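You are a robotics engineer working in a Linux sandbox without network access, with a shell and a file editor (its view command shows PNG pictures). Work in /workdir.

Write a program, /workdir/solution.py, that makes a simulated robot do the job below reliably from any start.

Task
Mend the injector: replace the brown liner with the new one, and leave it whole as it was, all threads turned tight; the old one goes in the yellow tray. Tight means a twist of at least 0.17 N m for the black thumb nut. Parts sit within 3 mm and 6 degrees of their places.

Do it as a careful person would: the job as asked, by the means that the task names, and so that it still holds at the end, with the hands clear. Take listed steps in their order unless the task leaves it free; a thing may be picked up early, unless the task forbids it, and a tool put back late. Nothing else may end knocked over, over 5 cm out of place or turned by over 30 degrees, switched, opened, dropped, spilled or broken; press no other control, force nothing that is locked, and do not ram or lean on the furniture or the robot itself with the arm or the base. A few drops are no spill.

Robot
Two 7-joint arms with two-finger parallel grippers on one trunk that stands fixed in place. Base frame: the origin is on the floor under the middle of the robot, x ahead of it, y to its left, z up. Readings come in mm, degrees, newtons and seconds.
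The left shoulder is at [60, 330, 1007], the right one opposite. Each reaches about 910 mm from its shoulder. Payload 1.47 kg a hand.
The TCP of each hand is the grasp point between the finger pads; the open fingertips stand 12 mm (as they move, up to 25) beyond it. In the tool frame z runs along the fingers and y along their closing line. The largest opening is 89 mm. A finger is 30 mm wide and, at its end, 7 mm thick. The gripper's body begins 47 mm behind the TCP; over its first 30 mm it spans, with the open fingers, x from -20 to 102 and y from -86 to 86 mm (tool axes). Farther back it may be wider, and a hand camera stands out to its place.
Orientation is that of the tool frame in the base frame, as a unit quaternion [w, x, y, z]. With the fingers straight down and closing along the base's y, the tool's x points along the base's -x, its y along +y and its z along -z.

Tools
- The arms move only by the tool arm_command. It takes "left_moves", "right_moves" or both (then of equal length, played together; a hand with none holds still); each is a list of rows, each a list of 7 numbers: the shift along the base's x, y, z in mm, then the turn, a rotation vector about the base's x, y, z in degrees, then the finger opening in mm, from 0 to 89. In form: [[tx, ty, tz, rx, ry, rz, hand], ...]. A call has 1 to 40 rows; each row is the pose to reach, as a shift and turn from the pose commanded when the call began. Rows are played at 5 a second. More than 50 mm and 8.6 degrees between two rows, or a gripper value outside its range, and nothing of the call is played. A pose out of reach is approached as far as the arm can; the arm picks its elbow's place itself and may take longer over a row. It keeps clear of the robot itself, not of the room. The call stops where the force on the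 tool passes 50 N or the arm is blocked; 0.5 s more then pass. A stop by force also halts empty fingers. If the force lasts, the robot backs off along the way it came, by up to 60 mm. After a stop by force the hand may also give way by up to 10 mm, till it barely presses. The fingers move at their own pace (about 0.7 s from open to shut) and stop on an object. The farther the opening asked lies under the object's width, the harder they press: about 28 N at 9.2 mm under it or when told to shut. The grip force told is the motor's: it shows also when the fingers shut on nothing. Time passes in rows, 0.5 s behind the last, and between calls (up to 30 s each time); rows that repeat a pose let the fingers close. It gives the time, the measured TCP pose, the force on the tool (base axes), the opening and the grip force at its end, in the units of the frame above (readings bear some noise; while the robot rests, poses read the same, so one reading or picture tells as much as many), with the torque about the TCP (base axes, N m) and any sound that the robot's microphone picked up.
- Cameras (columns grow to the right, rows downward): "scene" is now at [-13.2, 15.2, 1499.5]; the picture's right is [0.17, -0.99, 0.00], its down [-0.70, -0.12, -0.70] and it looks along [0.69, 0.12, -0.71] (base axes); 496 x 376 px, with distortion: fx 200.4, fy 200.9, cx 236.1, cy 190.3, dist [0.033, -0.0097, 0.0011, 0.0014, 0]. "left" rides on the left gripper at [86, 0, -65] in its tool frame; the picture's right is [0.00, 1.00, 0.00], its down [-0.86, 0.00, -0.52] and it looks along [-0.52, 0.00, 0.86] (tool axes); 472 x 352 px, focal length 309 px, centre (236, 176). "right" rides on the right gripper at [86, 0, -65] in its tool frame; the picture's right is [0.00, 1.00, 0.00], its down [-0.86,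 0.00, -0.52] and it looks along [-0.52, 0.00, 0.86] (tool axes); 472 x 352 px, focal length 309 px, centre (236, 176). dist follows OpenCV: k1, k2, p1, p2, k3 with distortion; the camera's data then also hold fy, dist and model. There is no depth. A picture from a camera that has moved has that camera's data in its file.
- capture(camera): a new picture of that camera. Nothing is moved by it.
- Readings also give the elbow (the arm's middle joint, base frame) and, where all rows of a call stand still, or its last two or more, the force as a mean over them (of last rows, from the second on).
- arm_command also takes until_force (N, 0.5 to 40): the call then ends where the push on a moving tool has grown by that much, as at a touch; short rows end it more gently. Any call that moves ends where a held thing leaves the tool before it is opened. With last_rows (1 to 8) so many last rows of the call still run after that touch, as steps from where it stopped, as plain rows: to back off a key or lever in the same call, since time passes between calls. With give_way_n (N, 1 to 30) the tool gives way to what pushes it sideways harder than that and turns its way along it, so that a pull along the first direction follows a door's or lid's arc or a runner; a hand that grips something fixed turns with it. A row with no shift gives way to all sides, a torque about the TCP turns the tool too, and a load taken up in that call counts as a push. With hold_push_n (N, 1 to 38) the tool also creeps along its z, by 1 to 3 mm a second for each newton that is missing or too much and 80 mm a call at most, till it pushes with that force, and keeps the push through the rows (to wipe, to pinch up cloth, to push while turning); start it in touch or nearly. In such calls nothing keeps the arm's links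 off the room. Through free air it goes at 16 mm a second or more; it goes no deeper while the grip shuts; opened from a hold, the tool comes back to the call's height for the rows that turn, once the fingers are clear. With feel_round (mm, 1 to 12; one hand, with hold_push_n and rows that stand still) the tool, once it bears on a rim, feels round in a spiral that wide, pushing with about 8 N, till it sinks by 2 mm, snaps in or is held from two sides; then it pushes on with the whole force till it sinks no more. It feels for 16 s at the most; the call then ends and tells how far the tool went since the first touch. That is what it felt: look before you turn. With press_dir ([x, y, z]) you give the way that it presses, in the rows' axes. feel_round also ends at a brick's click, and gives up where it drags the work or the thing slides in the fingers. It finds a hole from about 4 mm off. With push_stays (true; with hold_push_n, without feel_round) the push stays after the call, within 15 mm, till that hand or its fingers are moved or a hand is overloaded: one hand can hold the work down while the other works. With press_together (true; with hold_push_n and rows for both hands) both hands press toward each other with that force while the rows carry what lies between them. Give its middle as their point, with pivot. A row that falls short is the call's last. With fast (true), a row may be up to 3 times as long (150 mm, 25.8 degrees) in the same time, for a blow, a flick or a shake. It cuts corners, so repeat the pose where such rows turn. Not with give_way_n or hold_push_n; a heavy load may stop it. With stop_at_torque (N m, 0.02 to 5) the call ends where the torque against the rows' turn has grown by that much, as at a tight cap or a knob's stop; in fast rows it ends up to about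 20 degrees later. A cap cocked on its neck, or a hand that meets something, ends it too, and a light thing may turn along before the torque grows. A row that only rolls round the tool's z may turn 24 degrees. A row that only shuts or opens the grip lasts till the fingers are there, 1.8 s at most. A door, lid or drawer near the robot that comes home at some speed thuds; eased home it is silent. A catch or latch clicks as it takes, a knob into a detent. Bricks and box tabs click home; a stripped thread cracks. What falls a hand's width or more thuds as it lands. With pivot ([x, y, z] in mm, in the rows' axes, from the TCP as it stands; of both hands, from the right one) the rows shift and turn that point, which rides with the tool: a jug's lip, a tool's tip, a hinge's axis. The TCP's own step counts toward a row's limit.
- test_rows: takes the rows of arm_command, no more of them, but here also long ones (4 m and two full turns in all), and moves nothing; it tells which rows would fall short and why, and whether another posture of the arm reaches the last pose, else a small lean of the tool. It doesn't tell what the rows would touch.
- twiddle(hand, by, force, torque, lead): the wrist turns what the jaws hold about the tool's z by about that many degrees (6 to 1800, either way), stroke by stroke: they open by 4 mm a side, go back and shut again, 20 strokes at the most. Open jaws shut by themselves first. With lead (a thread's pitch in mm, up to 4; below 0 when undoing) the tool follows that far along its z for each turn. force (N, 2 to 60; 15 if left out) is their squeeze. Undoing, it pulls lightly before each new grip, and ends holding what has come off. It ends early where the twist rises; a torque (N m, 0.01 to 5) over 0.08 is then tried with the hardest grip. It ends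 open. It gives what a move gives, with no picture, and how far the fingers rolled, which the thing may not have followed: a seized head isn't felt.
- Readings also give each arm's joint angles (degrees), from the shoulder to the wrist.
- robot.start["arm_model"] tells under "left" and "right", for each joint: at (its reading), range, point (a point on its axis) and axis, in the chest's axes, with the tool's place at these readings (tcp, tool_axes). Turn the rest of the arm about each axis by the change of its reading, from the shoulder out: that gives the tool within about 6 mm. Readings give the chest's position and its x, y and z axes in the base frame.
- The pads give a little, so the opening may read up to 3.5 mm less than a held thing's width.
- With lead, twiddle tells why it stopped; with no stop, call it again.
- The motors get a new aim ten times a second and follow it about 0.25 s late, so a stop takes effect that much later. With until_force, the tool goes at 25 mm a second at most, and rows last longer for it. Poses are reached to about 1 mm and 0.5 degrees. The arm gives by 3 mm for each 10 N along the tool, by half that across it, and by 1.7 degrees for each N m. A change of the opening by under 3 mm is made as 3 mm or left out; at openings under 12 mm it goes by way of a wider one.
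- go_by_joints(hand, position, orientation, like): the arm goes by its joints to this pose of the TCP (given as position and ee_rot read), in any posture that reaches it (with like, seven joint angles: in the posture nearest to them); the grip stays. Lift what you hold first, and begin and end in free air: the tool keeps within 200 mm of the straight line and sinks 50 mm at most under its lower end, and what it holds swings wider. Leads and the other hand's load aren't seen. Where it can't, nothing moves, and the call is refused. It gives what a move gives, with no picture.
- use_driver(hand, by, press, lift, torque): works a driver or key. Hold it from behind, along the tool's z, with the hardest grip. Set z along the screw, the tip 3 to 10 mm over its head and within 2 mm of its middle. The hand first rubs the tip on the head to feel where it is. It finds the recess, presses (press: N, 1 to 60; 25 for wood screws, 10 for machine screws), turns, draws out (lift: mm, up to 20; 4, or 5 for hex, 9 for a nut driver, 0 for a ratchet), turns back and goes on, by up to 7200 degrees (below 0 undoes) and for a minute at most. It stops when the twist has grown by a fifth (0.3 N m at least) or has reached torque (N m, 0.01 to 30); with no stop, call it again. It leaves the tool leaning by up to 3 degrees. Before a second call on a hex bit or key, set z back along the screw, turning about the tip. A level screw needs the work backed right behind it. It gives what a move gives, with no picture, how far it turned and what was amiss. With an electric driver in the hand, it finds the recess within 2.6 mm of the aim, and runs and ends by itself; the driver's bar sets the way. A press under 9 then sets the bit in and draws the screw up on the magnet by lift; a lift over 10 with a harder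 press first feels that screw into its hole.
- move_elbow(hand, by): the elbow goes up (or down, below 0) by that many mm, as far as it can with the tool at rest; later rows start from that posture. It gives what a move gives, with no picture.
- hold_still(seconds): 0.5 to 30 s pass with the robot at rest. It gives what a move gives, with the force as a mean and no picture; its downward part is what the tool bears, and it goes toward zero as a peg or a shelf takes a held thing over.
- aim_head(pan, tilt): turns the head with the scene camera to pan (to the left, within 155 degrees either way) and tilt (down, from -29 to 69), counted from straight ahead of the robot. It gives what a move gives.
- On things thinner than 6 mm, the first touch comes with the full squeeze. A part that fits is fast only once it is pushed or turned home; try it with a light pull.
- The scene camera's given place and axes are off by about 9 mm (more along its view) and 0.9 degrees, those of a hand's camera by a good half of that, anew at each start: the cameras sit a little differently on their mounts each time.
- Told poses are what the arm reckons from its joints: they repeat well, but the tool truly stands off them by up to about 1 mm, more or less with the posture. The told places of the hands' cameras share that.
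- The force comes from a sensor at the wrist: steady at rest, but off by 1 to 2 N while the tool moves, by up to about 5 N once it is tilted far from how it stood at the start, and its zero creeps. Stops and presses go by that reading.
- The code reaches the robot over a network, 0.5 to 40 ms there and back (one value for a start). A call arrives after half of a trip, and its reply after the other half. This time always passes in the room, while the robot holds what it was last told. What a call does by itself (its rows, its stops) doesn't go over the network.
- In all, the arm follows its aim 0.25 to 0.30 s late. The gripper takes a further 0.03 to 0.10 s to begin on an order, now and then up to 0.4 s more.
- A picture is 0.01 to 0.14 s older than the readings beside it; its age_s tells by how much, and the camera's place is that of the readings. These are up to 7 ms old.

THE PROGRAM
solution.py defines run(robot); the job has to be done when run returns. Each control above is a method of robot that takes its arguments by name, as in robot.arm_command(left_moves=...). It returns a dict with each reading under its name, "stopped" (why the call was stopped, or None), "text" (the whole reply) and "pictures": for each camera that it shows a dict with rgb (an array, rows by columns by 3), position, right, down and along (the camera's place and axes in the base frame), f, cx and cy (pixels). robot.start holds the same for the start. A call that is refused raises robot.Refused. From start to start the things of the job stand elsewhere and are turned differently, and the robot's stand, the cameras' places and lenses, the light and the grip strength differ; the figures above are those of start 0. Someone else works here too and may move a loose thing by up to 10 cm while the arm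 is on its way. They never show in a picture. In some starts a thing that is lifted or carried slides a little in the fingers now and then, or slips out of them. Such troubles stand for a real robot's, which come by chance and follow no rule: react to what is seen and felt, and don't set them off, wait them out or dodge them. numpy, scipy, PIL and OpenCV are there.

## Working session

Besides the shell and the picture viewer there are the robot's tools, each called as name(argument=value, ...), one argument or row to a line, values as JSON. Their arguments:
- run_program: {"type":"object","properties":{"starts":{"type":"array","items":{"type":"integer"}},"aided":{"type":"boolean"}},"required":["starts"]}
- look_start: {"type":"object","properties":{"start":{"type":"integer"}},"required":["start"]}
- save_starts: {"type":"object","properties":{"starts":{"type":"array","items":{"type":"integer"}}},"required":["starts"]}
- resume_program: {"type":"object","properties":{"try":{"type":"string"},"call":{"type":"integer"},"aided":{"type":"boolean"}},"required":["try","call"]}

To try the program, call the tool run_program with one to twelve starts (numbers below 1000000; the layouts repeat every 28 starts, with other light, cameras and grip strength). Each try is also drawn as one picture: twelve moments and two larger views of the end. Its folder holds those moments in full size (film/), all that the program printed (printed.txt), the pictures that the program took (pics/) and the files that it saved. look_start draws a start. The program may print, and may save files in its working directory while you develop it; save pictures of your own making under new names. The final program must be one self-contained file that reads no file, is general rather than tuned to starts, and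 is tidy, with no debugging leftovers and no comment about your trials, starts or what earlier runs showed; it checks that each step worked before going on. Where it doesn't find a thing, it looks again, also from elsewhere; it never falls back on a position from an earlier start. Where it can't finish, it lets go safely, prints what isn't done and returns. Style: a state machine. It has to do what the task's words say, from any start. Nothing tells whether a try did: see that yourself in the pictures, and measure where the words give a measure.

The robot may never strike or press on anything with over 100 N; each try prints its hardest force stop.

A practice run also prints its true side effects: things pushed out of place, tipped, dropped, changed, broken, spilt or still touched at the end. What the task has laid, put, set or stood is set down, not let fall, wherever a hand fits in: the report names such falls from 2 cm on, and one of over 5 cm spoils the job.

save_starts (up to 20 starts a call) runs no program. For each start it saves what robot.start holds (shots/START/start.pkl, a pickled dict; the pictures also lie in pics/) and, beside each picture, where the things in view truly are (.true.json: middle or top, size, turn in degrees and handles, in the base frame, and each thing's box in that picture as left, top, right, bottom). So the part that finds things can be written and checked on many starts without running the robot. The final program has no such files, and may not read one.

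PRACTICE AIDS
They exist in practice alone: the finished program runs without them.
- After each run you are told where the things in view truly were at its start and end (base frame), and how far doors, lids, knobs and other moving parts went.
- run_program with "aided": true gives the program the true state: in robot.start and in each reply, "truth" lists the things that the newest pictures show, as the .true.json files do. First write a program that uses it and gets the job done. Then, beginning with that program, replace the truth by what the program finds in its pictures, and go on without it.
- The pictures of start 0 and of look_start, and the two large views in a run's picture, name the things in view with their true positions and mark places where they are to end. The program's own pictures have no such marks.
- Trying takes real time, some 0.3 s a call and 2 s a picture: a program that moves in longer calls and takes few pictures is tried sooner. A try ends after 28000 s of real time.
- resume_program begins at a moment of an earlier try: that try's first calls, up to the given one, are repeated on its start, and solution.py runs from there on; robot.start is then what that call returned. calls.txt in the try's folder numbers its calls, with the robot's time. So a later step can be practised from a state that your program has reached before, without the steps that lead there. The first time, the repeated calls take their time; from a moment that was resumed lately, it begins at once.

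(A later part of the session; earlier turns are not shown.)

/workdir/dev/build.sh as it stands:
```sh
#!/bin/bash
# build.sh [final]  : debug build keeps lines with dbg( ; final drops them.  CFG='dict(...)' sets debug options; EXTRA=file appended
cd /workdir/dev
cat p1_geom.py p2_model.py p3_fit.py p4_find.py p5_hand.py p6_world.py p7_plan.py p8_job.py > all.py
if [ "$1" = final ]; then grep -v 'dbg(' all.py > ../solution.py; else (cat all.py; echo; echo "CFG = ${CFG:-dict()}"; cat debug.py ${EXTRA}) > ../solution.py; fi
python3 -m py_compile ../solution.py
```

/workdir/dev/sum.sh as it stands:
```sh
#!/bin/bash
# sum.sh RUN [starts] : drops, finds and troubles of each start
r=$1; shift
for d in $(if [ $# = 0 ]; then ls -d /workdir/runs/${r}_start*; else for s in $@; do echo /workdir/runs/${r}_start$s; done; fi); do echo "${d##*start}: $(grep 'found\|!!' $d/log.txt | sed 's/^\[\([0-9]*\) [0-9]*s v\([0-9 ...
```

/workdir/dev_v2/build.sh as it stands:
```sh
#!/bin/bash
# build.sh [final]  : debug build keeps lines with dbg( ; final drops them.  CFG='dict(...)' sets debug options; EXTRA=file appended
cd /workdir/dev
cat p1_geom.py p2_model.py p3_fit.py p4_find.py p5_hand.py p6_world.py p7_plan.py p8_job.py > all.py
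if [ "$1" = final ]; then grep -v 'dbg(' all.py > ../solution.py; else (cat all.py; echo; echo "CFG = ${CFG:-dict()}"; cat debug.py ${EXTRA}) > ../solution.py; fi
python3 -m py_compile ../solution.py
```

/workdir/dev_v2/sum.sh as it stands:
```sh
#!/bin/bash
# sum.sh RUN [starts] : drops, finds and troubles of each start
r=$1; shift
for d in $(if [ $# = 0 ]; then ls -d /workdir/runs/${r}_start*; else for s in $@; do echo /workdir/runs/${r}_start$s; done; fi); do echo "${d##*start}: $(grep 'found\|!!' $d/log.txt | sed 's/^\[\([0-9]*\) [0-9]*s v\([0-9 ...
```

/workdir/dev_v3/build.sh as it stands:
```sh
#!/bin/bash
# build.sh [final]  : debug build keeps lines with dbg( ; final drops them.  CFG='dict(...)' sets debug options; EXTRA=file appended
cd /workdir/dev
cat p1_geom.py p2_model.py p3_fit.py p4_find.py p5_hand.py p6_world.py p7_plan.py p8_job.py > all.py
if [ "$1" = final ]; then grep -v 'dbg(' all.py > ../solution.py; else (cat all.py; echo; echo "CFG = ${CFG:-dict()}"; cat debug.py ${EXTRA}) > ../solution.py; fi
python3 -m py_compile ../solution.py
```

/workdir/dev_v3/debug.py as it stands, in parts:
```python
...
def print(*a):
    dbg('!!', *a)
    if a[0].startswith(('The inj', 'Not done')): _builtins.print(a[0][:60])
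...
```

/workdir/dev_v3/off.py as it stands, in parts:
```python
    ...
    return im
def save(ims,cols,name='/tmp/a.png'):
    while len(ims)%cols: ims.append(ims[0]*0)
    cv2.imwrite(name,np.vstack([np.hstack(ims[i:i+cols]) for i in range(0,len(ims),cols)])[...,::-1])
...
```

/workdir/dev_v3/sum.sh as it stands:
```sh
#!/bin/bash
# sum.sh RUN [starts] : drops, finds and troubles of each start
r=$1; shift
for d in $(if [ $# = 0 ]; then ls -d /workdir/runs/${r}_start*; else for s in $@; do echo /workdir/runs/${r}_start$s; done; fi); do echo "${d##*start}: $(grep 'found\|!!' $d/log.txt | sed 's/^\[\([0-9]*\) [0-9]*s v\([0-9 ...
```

```bash
cd /workdir/dev; cat > t_ends.py <<'EOF'
# t_ends.py RUN starts... : tray, new liner, ring, last look of each try (counted from the end; start:k shifts by k pictures)
import sys,glob,cv2,numpy as np
rows=[]
for a in sys.argv[2:]:
    s,*k=a.split(':'); k=int(k[0]) if k else 0
    fs=sorted(glob.glob(f'/workdir/runs/{sys.argv[1]}_start{s}/pics/*_left.png'))
    ims=[]
    for i in (-31-k,-27-k,-23-k,-1):
        im=cv2.imread(fs[i])[0:330,86:386]
        im=cv2.resize(im,None,fx=.66,fy=.66,interpolation=cv2.INTER_AREA); cv2.putText(im,f'{s} {fs[i][-12:-9]}',(2,14),0,.5,(0,0,255),1); ims.append(im)
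    rows.append(np.hstack(ims)); print(s,len(fs),end='; ')
if len(rows)%2: rows.append(rows[0]*0)
cv2.imwrite('/tmp/a.png',np.vstack([np.hstack(rows[i:i+2]) for i in range(0,len(rows),2)]))
EOF
python3 t_ends.py 030 114 115 116 117 118 119 120 121 122 123 124 125
```

```text
114 50; 115 50; 116 50; 117 58; 118 52; 119 60; 120 58; 121 50; 122 50; 123 63; 124 50; 125 50; 
```

View /tmp/a.png

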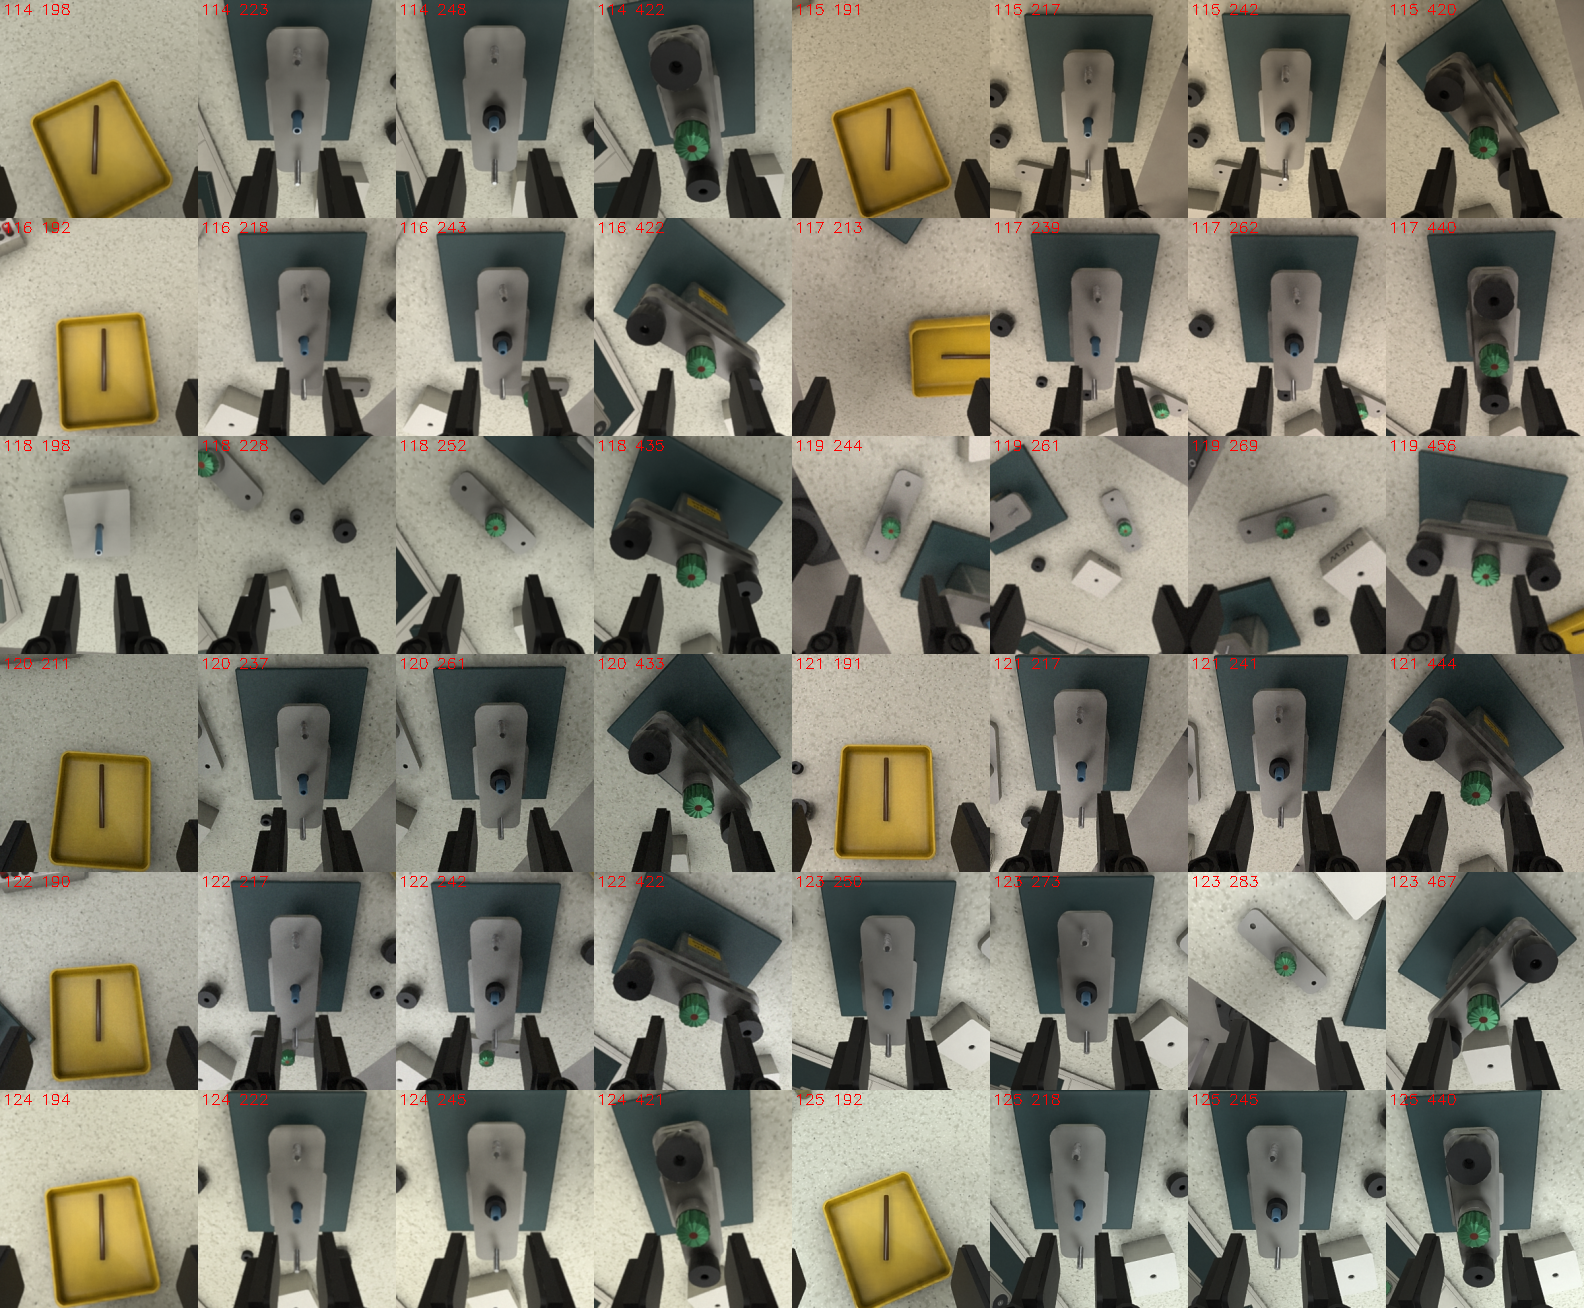

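```bash
cd /workdir/dev; python3 t_ends.py 030 118:2 119:10 123:4 117; cp /tmp/a.png /tmp/b.png; python3 - <<'EOF'
import glob,cv2,numpy as np
def row(s,idx):
    fs=sorted(glob.glob(f'/workdir/runs/030_start{s}/pics/*_left.png')); out=[]
    for i in idx:
        im=cv2.resize(cv2.imread(fs[i]),None,fx=.56,fy=.56,interpolation=cv2.INTER_AREA); cv2.putText(im,f'{s} {fs[i][-12:-9]}',(2,14),0,.5,(0,0,255),1); out.append(im)
    return np.hstack(out)
cv2.imwrite('/tmp/a.png',np.vstack([row(117,range(16,22)),row(117,range(22,28)),row(119,range(28,34)),row(120,range(14,20)),row(123,range(14,20))]))
EOF
```

```text
118 52; 119 60; 123 63; 117 58; 
```

View /tmp/b.png

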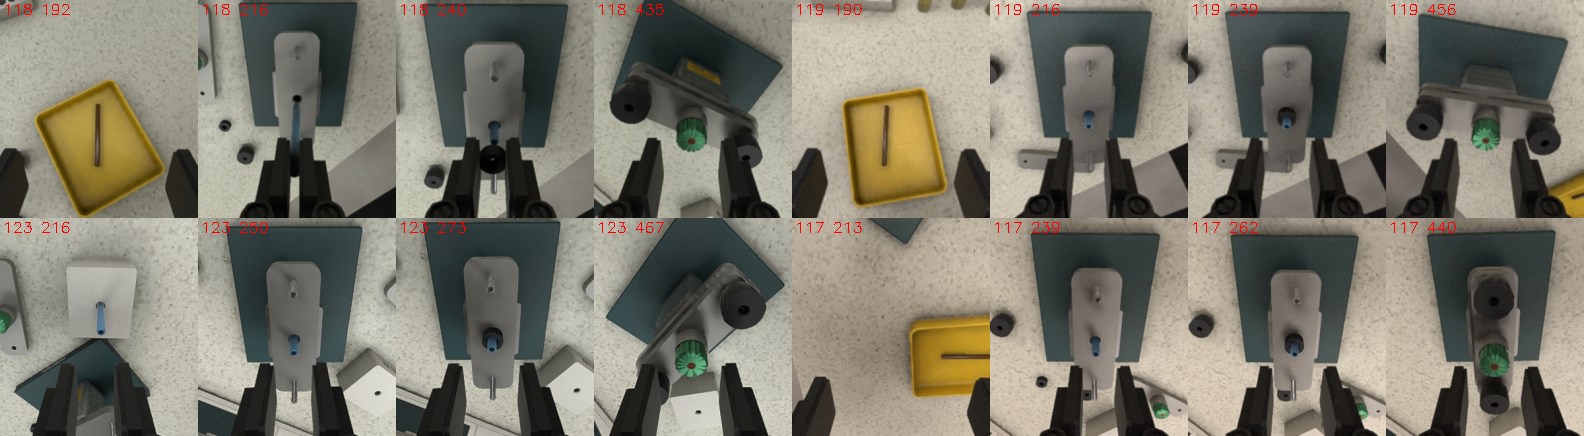

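View /tmp/a.png

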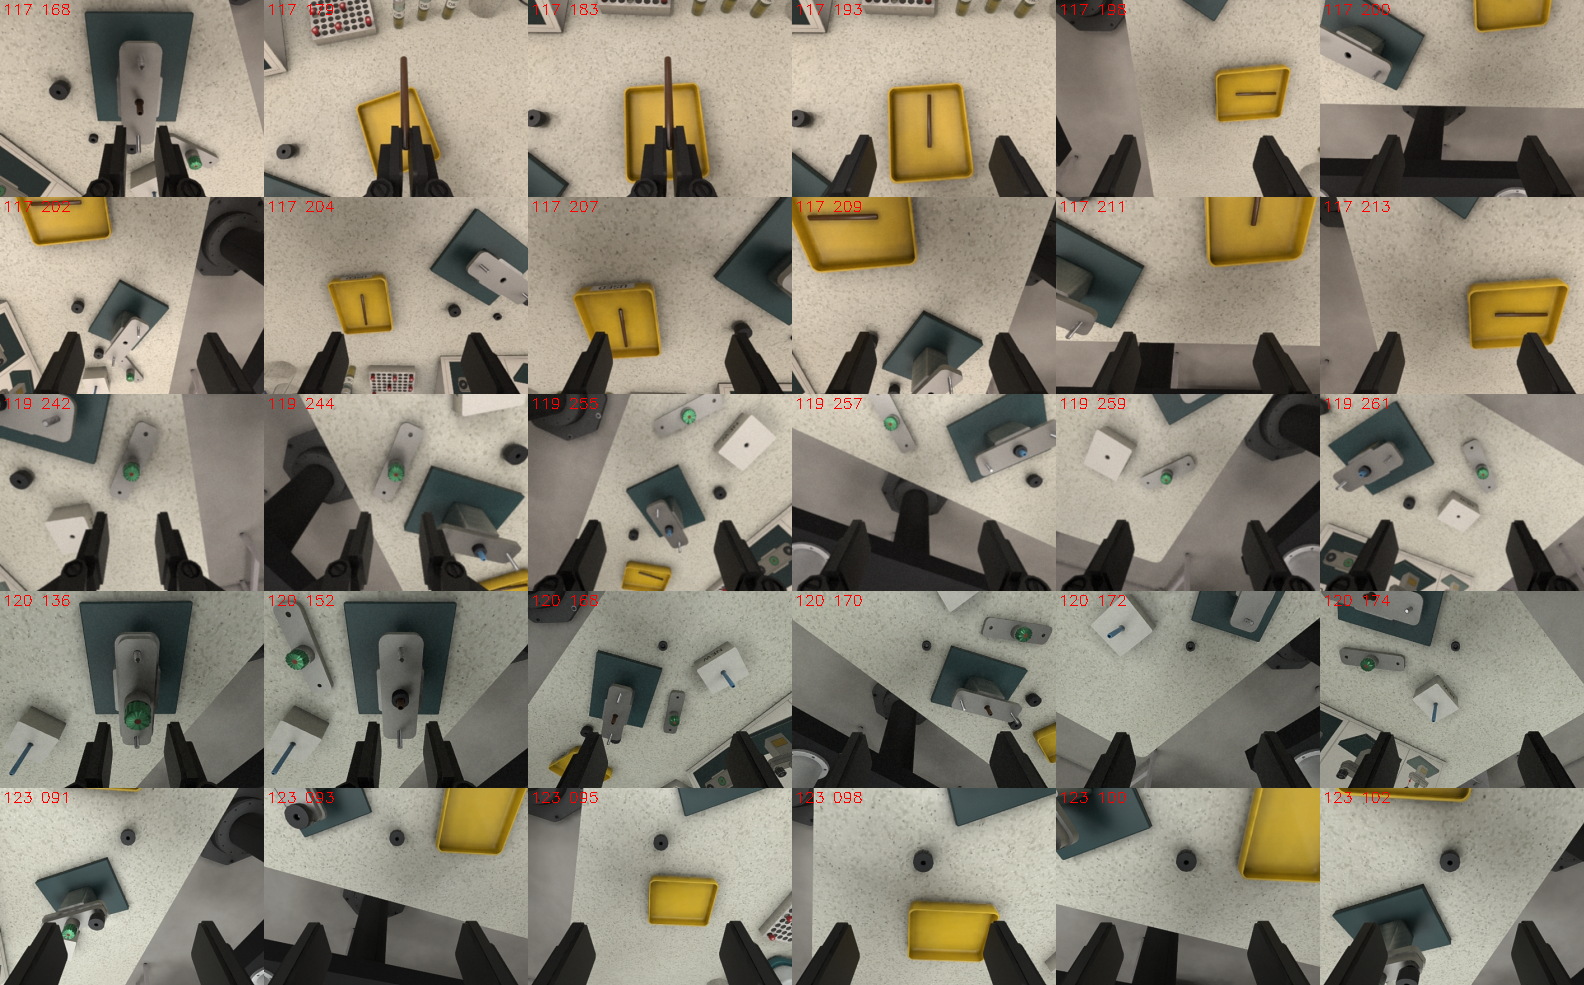

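```bash
cd /workdir/dev; python3 - <<'EOF'
import glob,cv2,numpy as np
def row(s,lo,hi):
    fs=[f for f in sorted(glob.glob(f'/workdir/runs/030_start{s}/pics/*_left.png')) if lo<=int(f[-12:-9])<=hi]; out=[]
    for f in fs:
        im=cv2.resize(cv2.imread(f),None,fx=.56,fy=.56,interpolation=cv2.INTER_AREA); cv2.putText(im,f'{s} {f[-12:-9]}',(2,14),0,.5,(0,0,255),1); out.append(im)
    return out
cv2.imwrite('/tmp/a.png',np.hstack(row(118,241,251)[:1]+row(123,200,215)[-1:]))
EOF
./sum.sh 018 | cut -c1-420; CFG="dict(random=3, options=[(0,'park'),(1,'park'),(3,'park'),(4,'discard'),(5,'fit'),(3,'fit'),(0,'fit'),(1,'fit')], rows=(2,20), cap=2400, salt=5)" ./build.sh && echo built
```

```text
1: 129v14 park: slip|149v22 seal ring bench [653 123 754] 0 0|302v46 take: fingers shut to 14 mm instead of 24|322v54 second thumb nut bench [565 387 760 ] 0 0|335v56 fit: slip|354v64 second thumb nut astray [769 325 762] 90 -67|355v64 take: hand has no way to grip second thumb nut|373v72 second thumb nut astray [769 325 762] 90 -67|374v72 take: hand has no way to grip second thumb nut|392v80 second thumb nut astray 
10: 59v11 park: slip|119v39 first thumb nut astray [835 89 764] 62 169|120v39 take: hand has no way to grip first thumb nut|171v63 first thumb nut astray [819 105 763] 90 113|172v63 take: hand has no way to grip first thumb nut|190v71 first thumb nut astray [931 267 764] 90 138|191v71 take: hand has no way to grip first thumb nut|209v79 first thumb nut astray [539 73 808] 180 -120|210v79 take: hand has no way to grip
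12: 59v11 park: slip|78v19 first thumb nut bench [605 23 760 ] 0 0|181v28 fit: slip|200v36 new liner astray [537 126 800] 0 -136|409v64 The injector is mended|
3: 95v12 park: slip|114v20 second thumb nut astray [690 15 761] 90 -178|146v28 second thumb nut astray [669 106 762] 90 -155|178v36 second thumb nut astray [667 112 762] 90 -154|210v44 second thumb nut astray [674 95 762] 90 -155|242v52 second thumb nut astray [669 107 762] 90 -155|274v60 second thumb nut astray [668 109 761] 90 -155|305v68 second thumb nut astray [668 109 762 ] 90 -155|336v76 second thumb nut astray
4: 92v12 park: slip|111v20 second thumb nut astray [668 -32 759] 180 -117|151v28 second thumb nut astray [540 -29 762] 90 75|185v36 second thumb nut astray [539 -28 762] 90 98|216v44 second thumb nut astray [539 -28 761] 90 98|247v52 second thumb nut astray [539 -28 761] 90 98|281v60 second thumb nut astray [539 -28 761] 90 98|314v68 second thumb nut astray [539 -27 762 ] 90 98|346v76 second thumb nut astray [539 -28
6: 148v15 discard: slip|167v23 brown liner astray [469 19 753] 90 -75|273v40 fit: slip|293v48 first thumb nut bench [599 200 760 ] 0 0|435v66 The injector is mended|
7: 196v24 fit: slip|215v32 seal ring astray [697 -9 757] 90 -20|249v40 seal ring astray [660 -0 758 ] 90 -28|281v48 seal ring astray [660 -0 757] 90 151|312v56 seal ring astray [660 0 757] 90 -27|344v64 seal ring astray [659 0 757] 90 -28|375v72 seal ring astray [660 0 757] 90 -28|406v80 seal ring astray [660 1 757] 90 -28|438v88 seal ring astray [660 -0 757] 90 -28|469v96 seal ring astray [659 0 757] 90 -28|500v104 
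8: 59v11 park: slip|78v19 first thumb nut astray [723 283 762] 90 146|84v19 take: fingers met something 23 mm too early|105v27 first thumb nut astray [723 283 762] 90 146|112v27 take: fingers met something 23 mm too early|133v35 first thumb nut astray [723 283 762] 90 146|139v35 take: fingers met something 23 mm too early|161v43 first thumb nut astray [723 283 762] 90 146|166v43 take: fingers met something 23 mm too 
built
```

View /tmp/a.png

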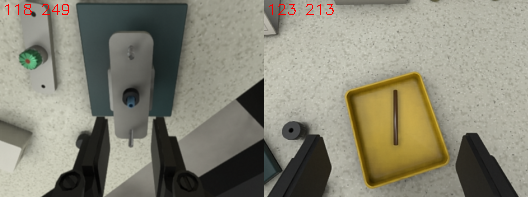

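run_program(
  starts=[1,3,4,7,8,10,12,15,17,19,21,26],
  aided=true,
)

```text
start 1: the program ran to its end; ended at 891 s after 319 calls; force stops 0; side effects: split liner is still touched; picture: runs/031_start1/film.png
truly, at the start (base frame, mm): injector body middle [589.0, 226.0, 799.0], turned -63.0 degrees; new liner middle [634.0, 410.0, 793.0], turned -107.0 degrees; injector head middle [589.0, 226.0, 844.0], turned -63.0 degrees; black thumb nut middle [569.0, 266.0, 846.0], turned -63.0 degrees; black thumb nut middle [609.0, 186.0, 846.0], turned -63.0 degrees; split scrap top [609.0, -14.0, 754.0], turned -54.0 degrees; yellow tray middle [609.0, -14.0, 762.0], turned -54.0 degrees; liner holder middle [634.0, 410.0, 767.0], turned -107.0 degrees; headspace cap middle [855.0, -60.0, 821.0], turned -90.0 degrees; headspace cap middle [863.0, -112.0, 821.0], turned -90.0 degrees; headspace cap middle [855.0, -164.0, 821.0], turned -90.0 degrees; headspace vial middle [855.0, -60.0, 787.0], turned -90.0 degrees; headspace vial middle [863.0, -112.0, 787.0], turned -90.0 degrees; headspace vial middle [855.0, -164.0, 787.0], turned -90.0 degrees; vial cap middle [854.0, 0.0, 782.0], turned -90.0 degrees; sample vial middle [854.0, 0.0, 768.0], turned -90.0 degrees
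truly, at the end (base frame, mm): injector body middle [589.0, 226.0, 799.0], turned -63.0 degrees; new liner middle [597.0, 342.0, 879.0], turned 53.0 degrees; graphite seal ring middle [600.0, 100.0, 754.0], turned -68.0 degrees; injector head middle [690.0, 280.0, 768.0], turned -72.0 degrees; black thumb nut middle [548.0, 340.0, 760.0], turned -140.0 degrees; black thumb nut middle [651.0, 120.0, 760.0], turned 134.0 degrees; brown liner middle [616.0, -20.0, 757.0], turned 43.0 degrees; split scrap top [610.0, -15.0, 754.0], turned -54.0 degrees; liner holder middle [634.0, 410.0, 767.0], turned -107.0 degrees; injector leaflet middle [893.0, 404.0, 883.0], turned -95.0 degrees; yellow tray middle [610.0, -15.0, 762.0], turned -54.0 degrees
Not done: the first thumb nut is not in its place; the secon

start 3: the program ran to its end; ended at 845 s after 431 calls; force stops 0; side effects: none; picture: runs/031_start3/film.png
truly, at the start (base frame, mm): injector body middle [567.0, 80.0, 799.0], turned -83.0 degrees; new liner middle [683.0, 311.0, 793.0], turned -95.0 degrees; injector head middle [567.0, 80.0, 844.0], turned -83.0 degrees; black thumb nut middle [561.0, 125.0, 846.0], turned -83.0 degrees; black thumb nut middle [572.0, 36.0, 846.0], turned -83.0 degrees; split scrap top [643.0, -135.0, 754.0], turned -94.0 degrees; liner holder middle [683.0, 311.0, 767.0], turned -95.0 degrees; yellow tray middle [643.0, -135.0, 762.0], turned -94.0 degrees
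truly, at the end (base frame, mm): injector body middle [567.0, 81.0, 799.0], turned -83.0 degrees; injector head middle [567.0, 81.0, 844.0], turned -83.0 degrees; black thumb nut middle [677.0, 261.0, 763.0], turned -88.0 degrees; split scrap top [643.0, -135.0, 754.0], turned -94.0 degrees; liner holder middle [683.0, 311.0, 767.0], turned -95.0 degrees
Not done: the first thumb nut is not in its place; the secon

start 4: the program ran to its end; ended at 1069 s after 604 calls; force stops 0; side effects: none; picture: runs/031_start4/film.png
truly, at the start (base frame, mm): injector body middle [606.0, 79.0, 799.0], turned -62.0 degrees; new liner middle [614.0, 277.0, 793.0], turned -95.0 degrees; injector head middle [606.0, 79.0, 844.0], turned -62.0 degrees; black thumb nut middle [585.0, 119.0, 846.0], turned -62.0 degrees; black thumb nut middle [627.0, 39.0, 846.0], turned -62.0 degrees; split scrap top [629.0, -180.0, 754.0], turned -112.0 degrees; liner holder middle [614.0, 277.0, 767.0], turned -95.0 degrees; yellow tray middle [629.0, -180.0, 762.0], turned -112.0 degrees
truly, at the end (base frame, mm): injector body middle [606.0, 80.0, 799.0], turned -62.0 degrees; new liner middle [614.0, 277.0, 793.0], turned -95.0 degrees; injector head middle [531.0, 229.0, 768.0], turned -57.0 degrees; black thumb nut middle [540.0, -21.0, 760.0], turned 60.0 degrees; black thumb nut middle [510.0, 29.0, 760.0], turned 48.0 degrees; split scrap top [629.0, -180.0, 754.0], turned -112.0 degrees; liner holder middle [614.0, 277.0, 767.0], turned -95.0 degrees
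Not done: the first thumb nut is not in its place; the secon

start 7: the program ran to its end; ended at 963 s after 490 calls; force stops 0; side effects: none; picture: runs/031_start7/film.png
truly, at the start (base frame, mm): injector body middle [573.0, 80.0, 799.0], turned -35.0 degrees; new liner middle [618.0, 262.0, 793.0], turned -97.0 degrees; injector head middle [573.0, 80.0, 844.0], turned -35.0 degrees; black thumb nut middle [536.0, 106.0, 846.0], turned -35.0 degrees; black thumb nut middle [610.0, 54.0, 846.0], turned -35.0 degrees; split scrap top [640.0, -175.0, 754.0], turned -77.0 degrees; liner holder middle [618.0, 262.0, 767.0], turned -97.0 degrees
truly, at the end (base frame, mm): injector body middle [575.0, 79.0, 799.0], turned -35.0 degrees; injector head middle [575.0, 79.0, 844.0], turned -35.0 degrees; black thumb nut middle [538.0, 105.0, 846.0], turned 172.0 degrees; black thumb nut middle [612.0, 53.0, 846.0], turned 116.0 degrees; split scrap top [640.0, -175.0, 754.0], turned -77.0 degrees; liner holder middle [618.0, 262.0, 767.0], turned -97.0 degrees
The injector is mended.

start 8: the program ran to its end; ended at 633 s after 302 calls; force stops 0; side effects: none; picture: runs/031_start8/film.png
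truly, at the start (base frame, mm): injector body middle [549.0, 195.0, 799.0], turned -63.0 degrees; new liner middle [640.0, 364.0, 793.0], turned -101.0 degrees; injector head middle [549.0, 195.0, 844.0], turned -63.0 degrees; black thumb nut middle [529.0, 235.0, 846.0], turned -63.0 degrees; black thumb nut middle [569.0, 154.0, 846.0], turned -63.0 degrees; split scrap top [614.0, -70.0, 754.0], turned -100.0 degrees; yellow tray middle [614.0, -70.0, 762.0], turned -100.0 degrees; liner holder middle [640.0, 364.0, 767.0], turned -101.0 degrees
truly, at the end (base frame, mm): injector body middle [549.0, 196.0, 799.0], turned -63.0 degrees; new liner middle [640.0, 364.0, 793.0], turned -101.0 degrees; injector head middle [549.0, 196.0, 844.0], turned -63.0 degrees; black thumb nut middle [610.0, 89.0, 760.0], turned 36.0 degrees; black thumb nut middle [651.0, 311.0, 763.0], turned -100.0 degrees; split scrap top [614.0, -71.0, 754.0], turned -100.0 degrees; liner holder middle [640.0, 364.0, 767.0], turned -101.0 degrees
Not done: the first thumb nut is not in its place; the secon

start 10: the program ran to its end; ended at 1541 s after 770 calls; force stops 0; side effects: none; picture: runs/031_start10/film.png
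truly, at the start (base frame, mm): injector body middle [582.0, 39.0, 799.0], turned -55.0 degrees; new liner middle [592.0, 268.0, 793.0], turned -109.0 degrees; injector head middle [582.0, 39.0, 844.0], turned -55.0 degrees; black thumb nut middle [556.0, 76.0, 846.0], turned -55.0 degrees; black thumb nut middle [608.0, 2.0, 846.0], turned -55.0 degrees; split scrap top [581.0, -136.0, 754.0], turned -98.0 degrees; liner holder middle [592.0, 268.0, 767.0], turned -109.0 degrees; injector leaflet middle [833.0, 213.0, 883.0], turned -80.0 degrees; yellow tray middle [581.0, -136.0, 762.0], turned -98.0 degrees
truly, at the end (base frame, mm): injector body middle [583.0, 39.0, 799.0], turned -55.0 degrees; injector head middle [583.0, 40.0, 844.0], turned -55.0 degrees; black thumb nut middle [557.0, 76.0, 846.0], turned 75.0 degrees; black thumb nut middle [608.0, 2.0, 846.0], turned 99.0 degrees; split scrap top [582.0, -136.0, 754.0], turned -98.0 degrees; liner holder middle [592.0, 268.0, 767.0], turned -109.0 degrees
The injector is mended.

start 12: the program ran to its end; ended at 942 s after 481 calls; force stops 0; side effects: none; picture: runs/031_start12/film.png
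truly, at the start (base frame, mm): injector body middle [516.0, 68.0, 799.0], turned -109.0 degrees; new liner middle [581.0, 250.0, 793.0], turned -89.0 degrees; injector head middle [516.0, 68.0, 844.0], turned -109.0 degrees; black thumb nut middle [531.0, 110.0, 846.0], turned -109.0 degrees; black thumb nut middle [501.0, 25.0, 846.0], turned -109.0 degrees; split scrap top [536.0, -201.0, 754.0], turned -99.0 degrees; yellow tray middle [536.0, -201.0, 762.0], turned -99.0 degrees; liner holder middle [581.0, 250.0, 767.0], turned -89.0 degrees; headspace cap middle [805.0, -210.0, 821.0], turned -90.0 degrees; vial cap middle [804.0, -93.0, 782.0], turned -90.0 degrees; vial cap middle [804.0, -151.0, 782.0], turned -90.0 degrees; vial cap middle [804.0, -50.0, 782.0], turned -90.0 degrees
truly, at the end (base frame, mm): injector body middle [516.0, 68.0, 799.0], turned -110.0 degrees; injector head middle [516.0, 68.0, 844.0], turned -110.0 degrees; black thumb nut middle [531.0, 111.0, 846.0], turned -80.0 degrees; black thumb nut middle [500.0, 26.0, 846.0], turned -81.0 degrees; brown liner middle [541.0, -206.0, 757.0], turned -138.0 degrees; split scrap top [536.0, -202.0, 754.0], turned -99.0 degrees; liner holder middle [581.0, 250.0, 767.0], turned -89.0 degrees
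The injector is mended.

start 15: the program ran to its end; ended at 1048 s after 528 calls; force stops 0; side effects: none; picture: runs/031_start15/film.png
truly, at the start (base frame, mm): injector body middle [586.0, 48.0, 799.0], turned -106.0 degrees; new liner middle [559.0, 276.0, 793.0], turned -72.0 degrees; injector head middle [586.0, 48.0, 844.0], turned -106.0 degrees; black thumb nut middle [598.0, 91.0, 846.0], turned -106.0 degrees; black thumb nut middle [574.0, 4.0, 846.0], turned -106.0 degrees; split scrap top [521.0, -156.0, 754.0], turned -127.0 degrees; liner holder middle [559.0, 276.0, 767.0], turned -72.0 degrees; yellow tray middle [521.0, -156.0, 762.0], turned -127.0 degrees
truly, at the end (base frame, mm): injector body middle [586.0, 48.0, 799.0], turned -106.0 degrees; injector head middle [587.0, 48.0, 844.0], turned -106.0 degrees; black thumb nut middle [598.0, 91.0, 846.0], turned 139.0 degrees; black thumb nut middle [574.0, 4.0, 846.0], turned 131.0 degrees; brown liner middle [532.0, -164.0, 757.0], turned -121.0 degrees; split scrap top [521.0, -155.0, 754.0], turned -127.0 degrees; liner holder middle [560.0, 276.0, 767.0], turned -72.0 degrees
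The injector is mended.

start 17: the program ran to its end; ended at 925 s after 505 calls; force stops 0; side effects: split worn was dropped, not set down; picture: runs/031_start17/film.png
truly, at the start (base frame, mm): injector body middle [532.0, 117.0, 799.0], turned -67.0 degrees; new liner middle [621.0, 354.0, 793.0], turned -83.0 degrees; injector head middle [532.0, 117.0, 844.0], turned -67.0 degrees; black thumb nut middle [514.0, 158.0, 846.0], turned -67.0 degrees; black thumb nut middle [550.0, 75.0, 846.0], turned -67.0 degrees; split scrap top [641.0, -84.0, 754.0], turned -68.0 degrees; yellow tray middle [641.0, -84.0, 762.0], turned -68.0 degrees; liner holder middle [621.0, 354.0, 767.0], turned -83.0 degrees
truly, at the end (base frame, mm): injector body middle [532.0, 117.0, 799.0], turned -67.0 degrees; new liner middle [621.0, 354.0, 793.0], turned -83.0 degrees; injector head middle [631.0, 180.0, 768.0], turned -59.0 degrees; black thumb nut middle [550.0, -10.0, 760.0], turned -1.0 degrees; black thumb nut middle [610.0, 20.0, 760.0], turned 136.0 degrees; brown liner middle [603.0, 37.0, 753.0], turned 144.0 degrees; split scrap top [641.0, -84.0, 754.0], turned -68.0 degrees; liner holder middle [621.0, 354.0, 767.0], turned -83.0 degrees
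Not done: the first thumb nut is not in its place; the secon

start 19: the program crashed; ended at 2263 s after 1209 calls; force stops 0; side effects: split nut1 on the floor; split body is still touched; picture: runs/031_start19/film.png
truly, at the start (base frame, mm): injector body middle [575.0, 40.0, 799.0], turned -97.0 degrees; new liner middle [633.0, 271.0, 793.0], turned -96.0 degrees; injector head middle [575.0, 40.0, 844.0], turned -97.0 degrees; black thumb nut middle [581.0, 85.0, 846.0], turned -97.0 degrees; black thumb nut middle [570.0, -5.0, 846.0], turned -97.0 degrees; split scrap top [609.0, -172.0, 754.0], turned -118.0 degrees; yellow tray middle [609.0, -172.0, 762.0], turned -118.0 degrees; liner holder middle [633.0, 271.0, 767.0], turned -96.0 degrees
truly, at the end (base frame, mm): injector body middle [575.0, 39.0, 799.0], turned -97.0 degrees; injector head middle [574.0, 39.0, 844.0], turned -97.0 degrees; black thumb nut middle [619.0, 157.0, 763.0], turned -17.0 degrees; black thumb nut middle [548.0, -348.0, 10.0], turned 153.0 degrees; brown liner middle [616.0, -180.0, 757.0], turned -133.0 degrees; split scrap top [609.0, -172.0, 754.0], turned -118.0 degrees; liner holder middle [633.0, 271.0, 767.0], turned -96.0 degrees; injector leaflet middle [925.0, 252.0, 883.0], turned -90.0 degrees; yellow tray middle [609.0, -172.0, 762.0], turned -118.0 degrees; preparation rack middle [890.0, -100.0, 761.0], turned -90.0 degrees; headspace vial middle [855.0, -210.0, 787.0], turned -90.0 degrees
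Traceback (most recent call last):
  File "solution.py", line 1886, in run
    job = Job(spy); job.run(job.prepare)
                    ~~~~~~~^^^^^^^^^^^^^
  File "solution.py", line 1252, in run
    dbg('==', state.__name__, self.part and self.part.name, self)
    ~~~^^^^^^^^^^^^^^^^^^^^^^^^^^^^^^^^^^^^^^^^^^^^^^^^^^^^^^^^^^
  File "solution.py", line 1840, in dbg
    if _time.time() - _LAST.setdefault('t0', _time.time()) > CFG.get('cap', 1500): raise SystemError('real time cap')
                                                                                   ^^^^^^^^^^^^^^^^^^^^^^^^^^^^^^^^^^
SystemError: real time cap

start 21: the program ran to its end; ended at 1087 s after 569 calls; force stops 0; side effects: split worn was dropped, not set down; picture: runs/031_start21/film.png
truly, at the start (base frame, mm): injector body middle [544.0, 206.0, 799.0], turned -117.0 degrees; new liner middle [631.0, 357.0, 793.0], turned -87.0 degrees; injector head middle [544.0, 206.0, 844.0], turned -117.0 degrees; black thumb nut middle [564.0, 246.0, 846.0], turned -117.0 degrees; black thumb nut middle [523.0, 166.0, 846.0], turned -117.0 degrees; split scrap top [608.0, -73.0, 754.0], turned -85.0 degrees; liner holder middle [631.0, 357.0, 767.0], turned -87.0 degrees; yellow tray middle [608.0, -73.0, 762.0], turned -85.0 degrees
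truly, at the end (base frame, mm): injector body middle [544.0, 206.0, 799.0], turned -118.0 degrees; injector head middle [545.0, 206.0, 844.0], turned -117.0 degrees; black thumb nut middle [565.0, 246.0, 846.0], turned 4.0 degrees; black thumb nut middle [523.0, 166.0, 846.0], turned 98.0 degrees; split scrap top [608.0, -73.0, 754.0], turned -85.0 degrees; liner holder middle [631.0, 357.0, 767.0], turned -87.0 degrees
The injector is mended.

start 26: the program ran to its end; ended at 586 s after 298 calls; force stops 0; side effects: none; picture: runs/031_start26/film.png
truly, at the start (base frame, mm): injector body middle [636.0, 210.0, 799.0], turned -47.0 degrees; new liner middle [627.0, 372.0, 793.0], turned -99.0 degrees; injector head middle [636.0, 210.0, 844.0], turned -47.0 degrees; black thumb nut middle [606.0, 243.0, 846.0], turned -47.0 degrees; black thumb nut middle [666.0, 177.0, 846.0], turned -47.0 degrees; split scrap top [577.0, -82.0, 754.0], turned -93.0 degrees; yellow tray middle [577.0, -82.0, 762.0], turned -93.0 degrees; liner holder middle [627.0, 372.0, 767.0], turned -99.0 degrees
truly, at the end (base frame, mm): injector body middle [636.0, 210.0, 799.0], turned -47.0 degrees; new liner middle [627.0, 372.0, 793.0], turned -99.0 degrees; injector head middle [636.0, 210.0, 844.0], turned -47.0 degrees; black thumb nut middle [578.0, 362.0, 760.0], turned -75.0 degrees; black thumb nut middle [667.0, 177.0, 846.0], turned -47.0 degrees; split scrap top [577.0, -82.0, 754.0], turned -93.0 degrees; liner holder middle [627.0, 372.0, 767.0], turned -99.0 degrees
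Not done: the first thumb nut is not in its place; the brown
```

```bash
cd /workdir/dev; ./sum.sh 031 | sed 's/ thumb nut//g; s/first/n1/g; s/second/n2/g; s/seal //g; s/astray //g; s/ liner//g' | cut -c1-800
```

```text
1: 141v15 discard: slip|160v23 brown [546 69 752] 90 155|194v28 fit: slip|213v36 new [568 333 753] 90 69|219v36 park: there is no free place on bench|228v40 park: there is no free place on bench|235v44 park: there is no free place on bench|242v48 park: there is no free place on bench|249v52 park: there is no free place on bench|256v56 park: there is no free place on bench|263v60 park: there is no free place on bench|270v64 park: there is no free place on bench|277v68 park: there is no free place on bench|284v72 park: there is no free place on bench|291v76 park: there is no free place on bench|298v80 park: there is no free place on bench|305v84 park: there is no free place on bench|312v88 park: there is no free place on bench|319v92 park: there is no free place on bench|319v92 give_up: ther
10: 59v11 park: slip|78v19 n1 bench [452 59 760 ] 0 0|129v21 park: slip|148v29 head [517 122 765] 90 -62|181v37 head [490 160 764] 90 135|222v45 head bench [509 150 768 ] 0 0|301v56 fit: slip|320v64 ring [613 95 766 ] 0 18|354v72 ring bench [640 138 754] 0 0|460v88 fit: slip|479v96 n2 [427 25 759] 180 -126|516v104 n2 [478 47 760] 180 122|559v112 n2 [455 5 762] 90 50|601v120 n2 [458 31 761] 49 -59|636v128 n2 bench [490 -20 760 ] 0 0|645v130 take: fingers shut to 14 mm instead of 24|665v138 n2 bench [432 30 760 ] 0 0|770v150 The injector is mended|
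12: 60v11 park: slip|79v19 n1 bench [611 57 760 ] 0 0|140v22 park: slip|159v30 ring [512 88 830] 0 -27|191v38 ring bench [490 200 754] 0 0|204v39 discard: slip|223v47 brown [503 68 857] 20 179|481v82 The injector is mended|
15: 60v11 park: slip|79v19 n1 [553 92 772] 7 -165|117v27 n1 bench [488 100 760 ] 0 0|179v30 park: slip|199v38 ring bench [468 50 754] 0 0|362v62 fit: slip|382v70 n2 [461 134 760] 180 147|422v78 n2 bench [483 111 760 ] 0 0|528v90 The injector is mended|
17: 56v11 park: slip|75v19 n1 [480 30 762] 90 -156|112v27 n1 bench [549 -9 760 ] 0 0|173v30 park: slip|192v38 ring [543 193 766 ] 25 127|266v74 ring [627 175 765] 90 50|274v74 take: fingers shut to 22 mm instead of 15|294v82 ring [543 192 766] 0 26|326v90 ring bench [550 249 754] 0 0|340v91 discard: slip|359v99 brown [603 37 753] 90 53|367v103 brown [603 37 753] 90 53|375v107 brown [602 36 753] 90 -126|392v115 brown [603 37 753] 90 -126|426v131 brown [602 37 752] 90 53|434v135 brown [602 36 753] 90 -126|442v139 brown [602 37 752] 90 -126|485v159 brown [603 37 753 ] 90 53|493v163 brown [602 36 753 ] 90 54|502v167 search: brown isn't where hand can get at it|505v167 Not done: n1 is not in its place; n2 thumb nu|
19: 96v12 park: slip|115v20 n2 [861 39 764] 90 82|140v32 n2 [922 186 763 ] 0 45|249v84 n2 [423 93 759] 180 25|257v84 take: fingers shut to 14 mm instead of 24|432v164 n2 bench [423 95 760 ] 0 0|473v167 discard: slip|493v175 brown [700 23 752] 90 8|547v184 take: fingers shut to 6 mm instead of 15|567v192 ring bench [ 450 -126 754] 0 0|629v202 fit: slip|648v210 n1 [618 8 772] 180 151|655v210 take: fingers met something 65 mm too early|675v218 n1 [617 7 772] 180 168|716v226 n1 [618 160 760] 180 66|749v234 n1 [618 160 760 ] 180 21|782v242 n1 [618 159 759] 180 105|815v250 n1 [617 159 760 ] 180 110|825v250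 park: slip|845v258 n1 [655 125 762] 90 -80|887v278 n1 [916 185 764] 31 -158|904v286 n1 [655 125 762] 90 -80|944v294 n1 [616 157 762 ] 90 -107|977v302 n1 [613 159 761] 90 -106|987v302 take: fin
21: 92v12 park: slip|111v20 n2 [534 98 759] 180 -177|151v28 n2 [550 64 762] 90 -163|189v36 n2 bench [550 58 760 ] 0 0|235v41 discard: slip|295v55 fit: slip|314v63 ring [605 241 766] 0 64|349v71 ring bench [670 280 754] 0 0|569v102 The injector is mended|
26: 60v11 park: slip|79v19 n1 [578 362 753] 0 150|138v47 n1 [578 362 753] 0 -146|146v51 n1 [578 362 759] 180 -162|204v79 n1 [578 361 753] 0 -167|262v107 n1 [578 362 753] 0 175|295v123 n1 [577 362 759] 180 24|295v123 search: n1 isn't where hand can get at it|298v123 Not done: n1 is not in its place; brown is |
3: 96v12 park: slip|194v56 search: a pose is out of reach|204v56 search: a pose is out of reach|232v68 n2 [485 234 766] 132 130|240v68 take: fingers shut to 14 mm instead of 24|276v84 n2 [904 312 765] 128 160|428v156 search: n2 isn't where hand can get at it|431v156 Not done: n1 is not in its place; n2 thumb nu|
4: 125v14 park: slip|145v22 ring bench [687 1 754] 0 0|203v50 ring bench [687 1 754] 0 0|211v54 ring bench [687 1 754] 0 0|228v62 ring bench [687 1 754] 0 0|269v82 ring [533 235 767 ] 90 -112|280v82 take: fingers shut to 22 mm instead of 15|300v90 ring bench [687 1 754] 0 0|308v94 ring bench [687 1 754] 0 0|392v134 ring [530 233 766] 0 115|397v134 take: fingers shut to 22 mm instead of 15|417v142 ring bench [687 1 754] 0 0|425v146 ring bench [687 1 754] 0 0|476v170 ring bench [687 1 754] 0 0|544v202 ring [605 116 806] 90 -158|602v230 search: ring isn't where hand can get at it|604v230 Not done: n1 is not in its place; n2 thumb nu|
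7: 56v11 park: slip|75v19 n1 [540 53 771] 0 -125|115v27 n1 bench [540 -30 760 ] 0 0|195v31 discard: slip|214v39 brown [ 534 -130 752] 90 17|249v44 fit: slip|268v52 new [586 118 800] 0 125|490v80 The injector is mended|
8: 96v12 park: slip|115v20 n2 [651 310 762] 49 1|292v104 n2 [651 310 762] 79 -12|300v108 search: n2 isn't where hand can get at it|302v108 Not done: n1 is not in its place; n2 thumb nu|
```

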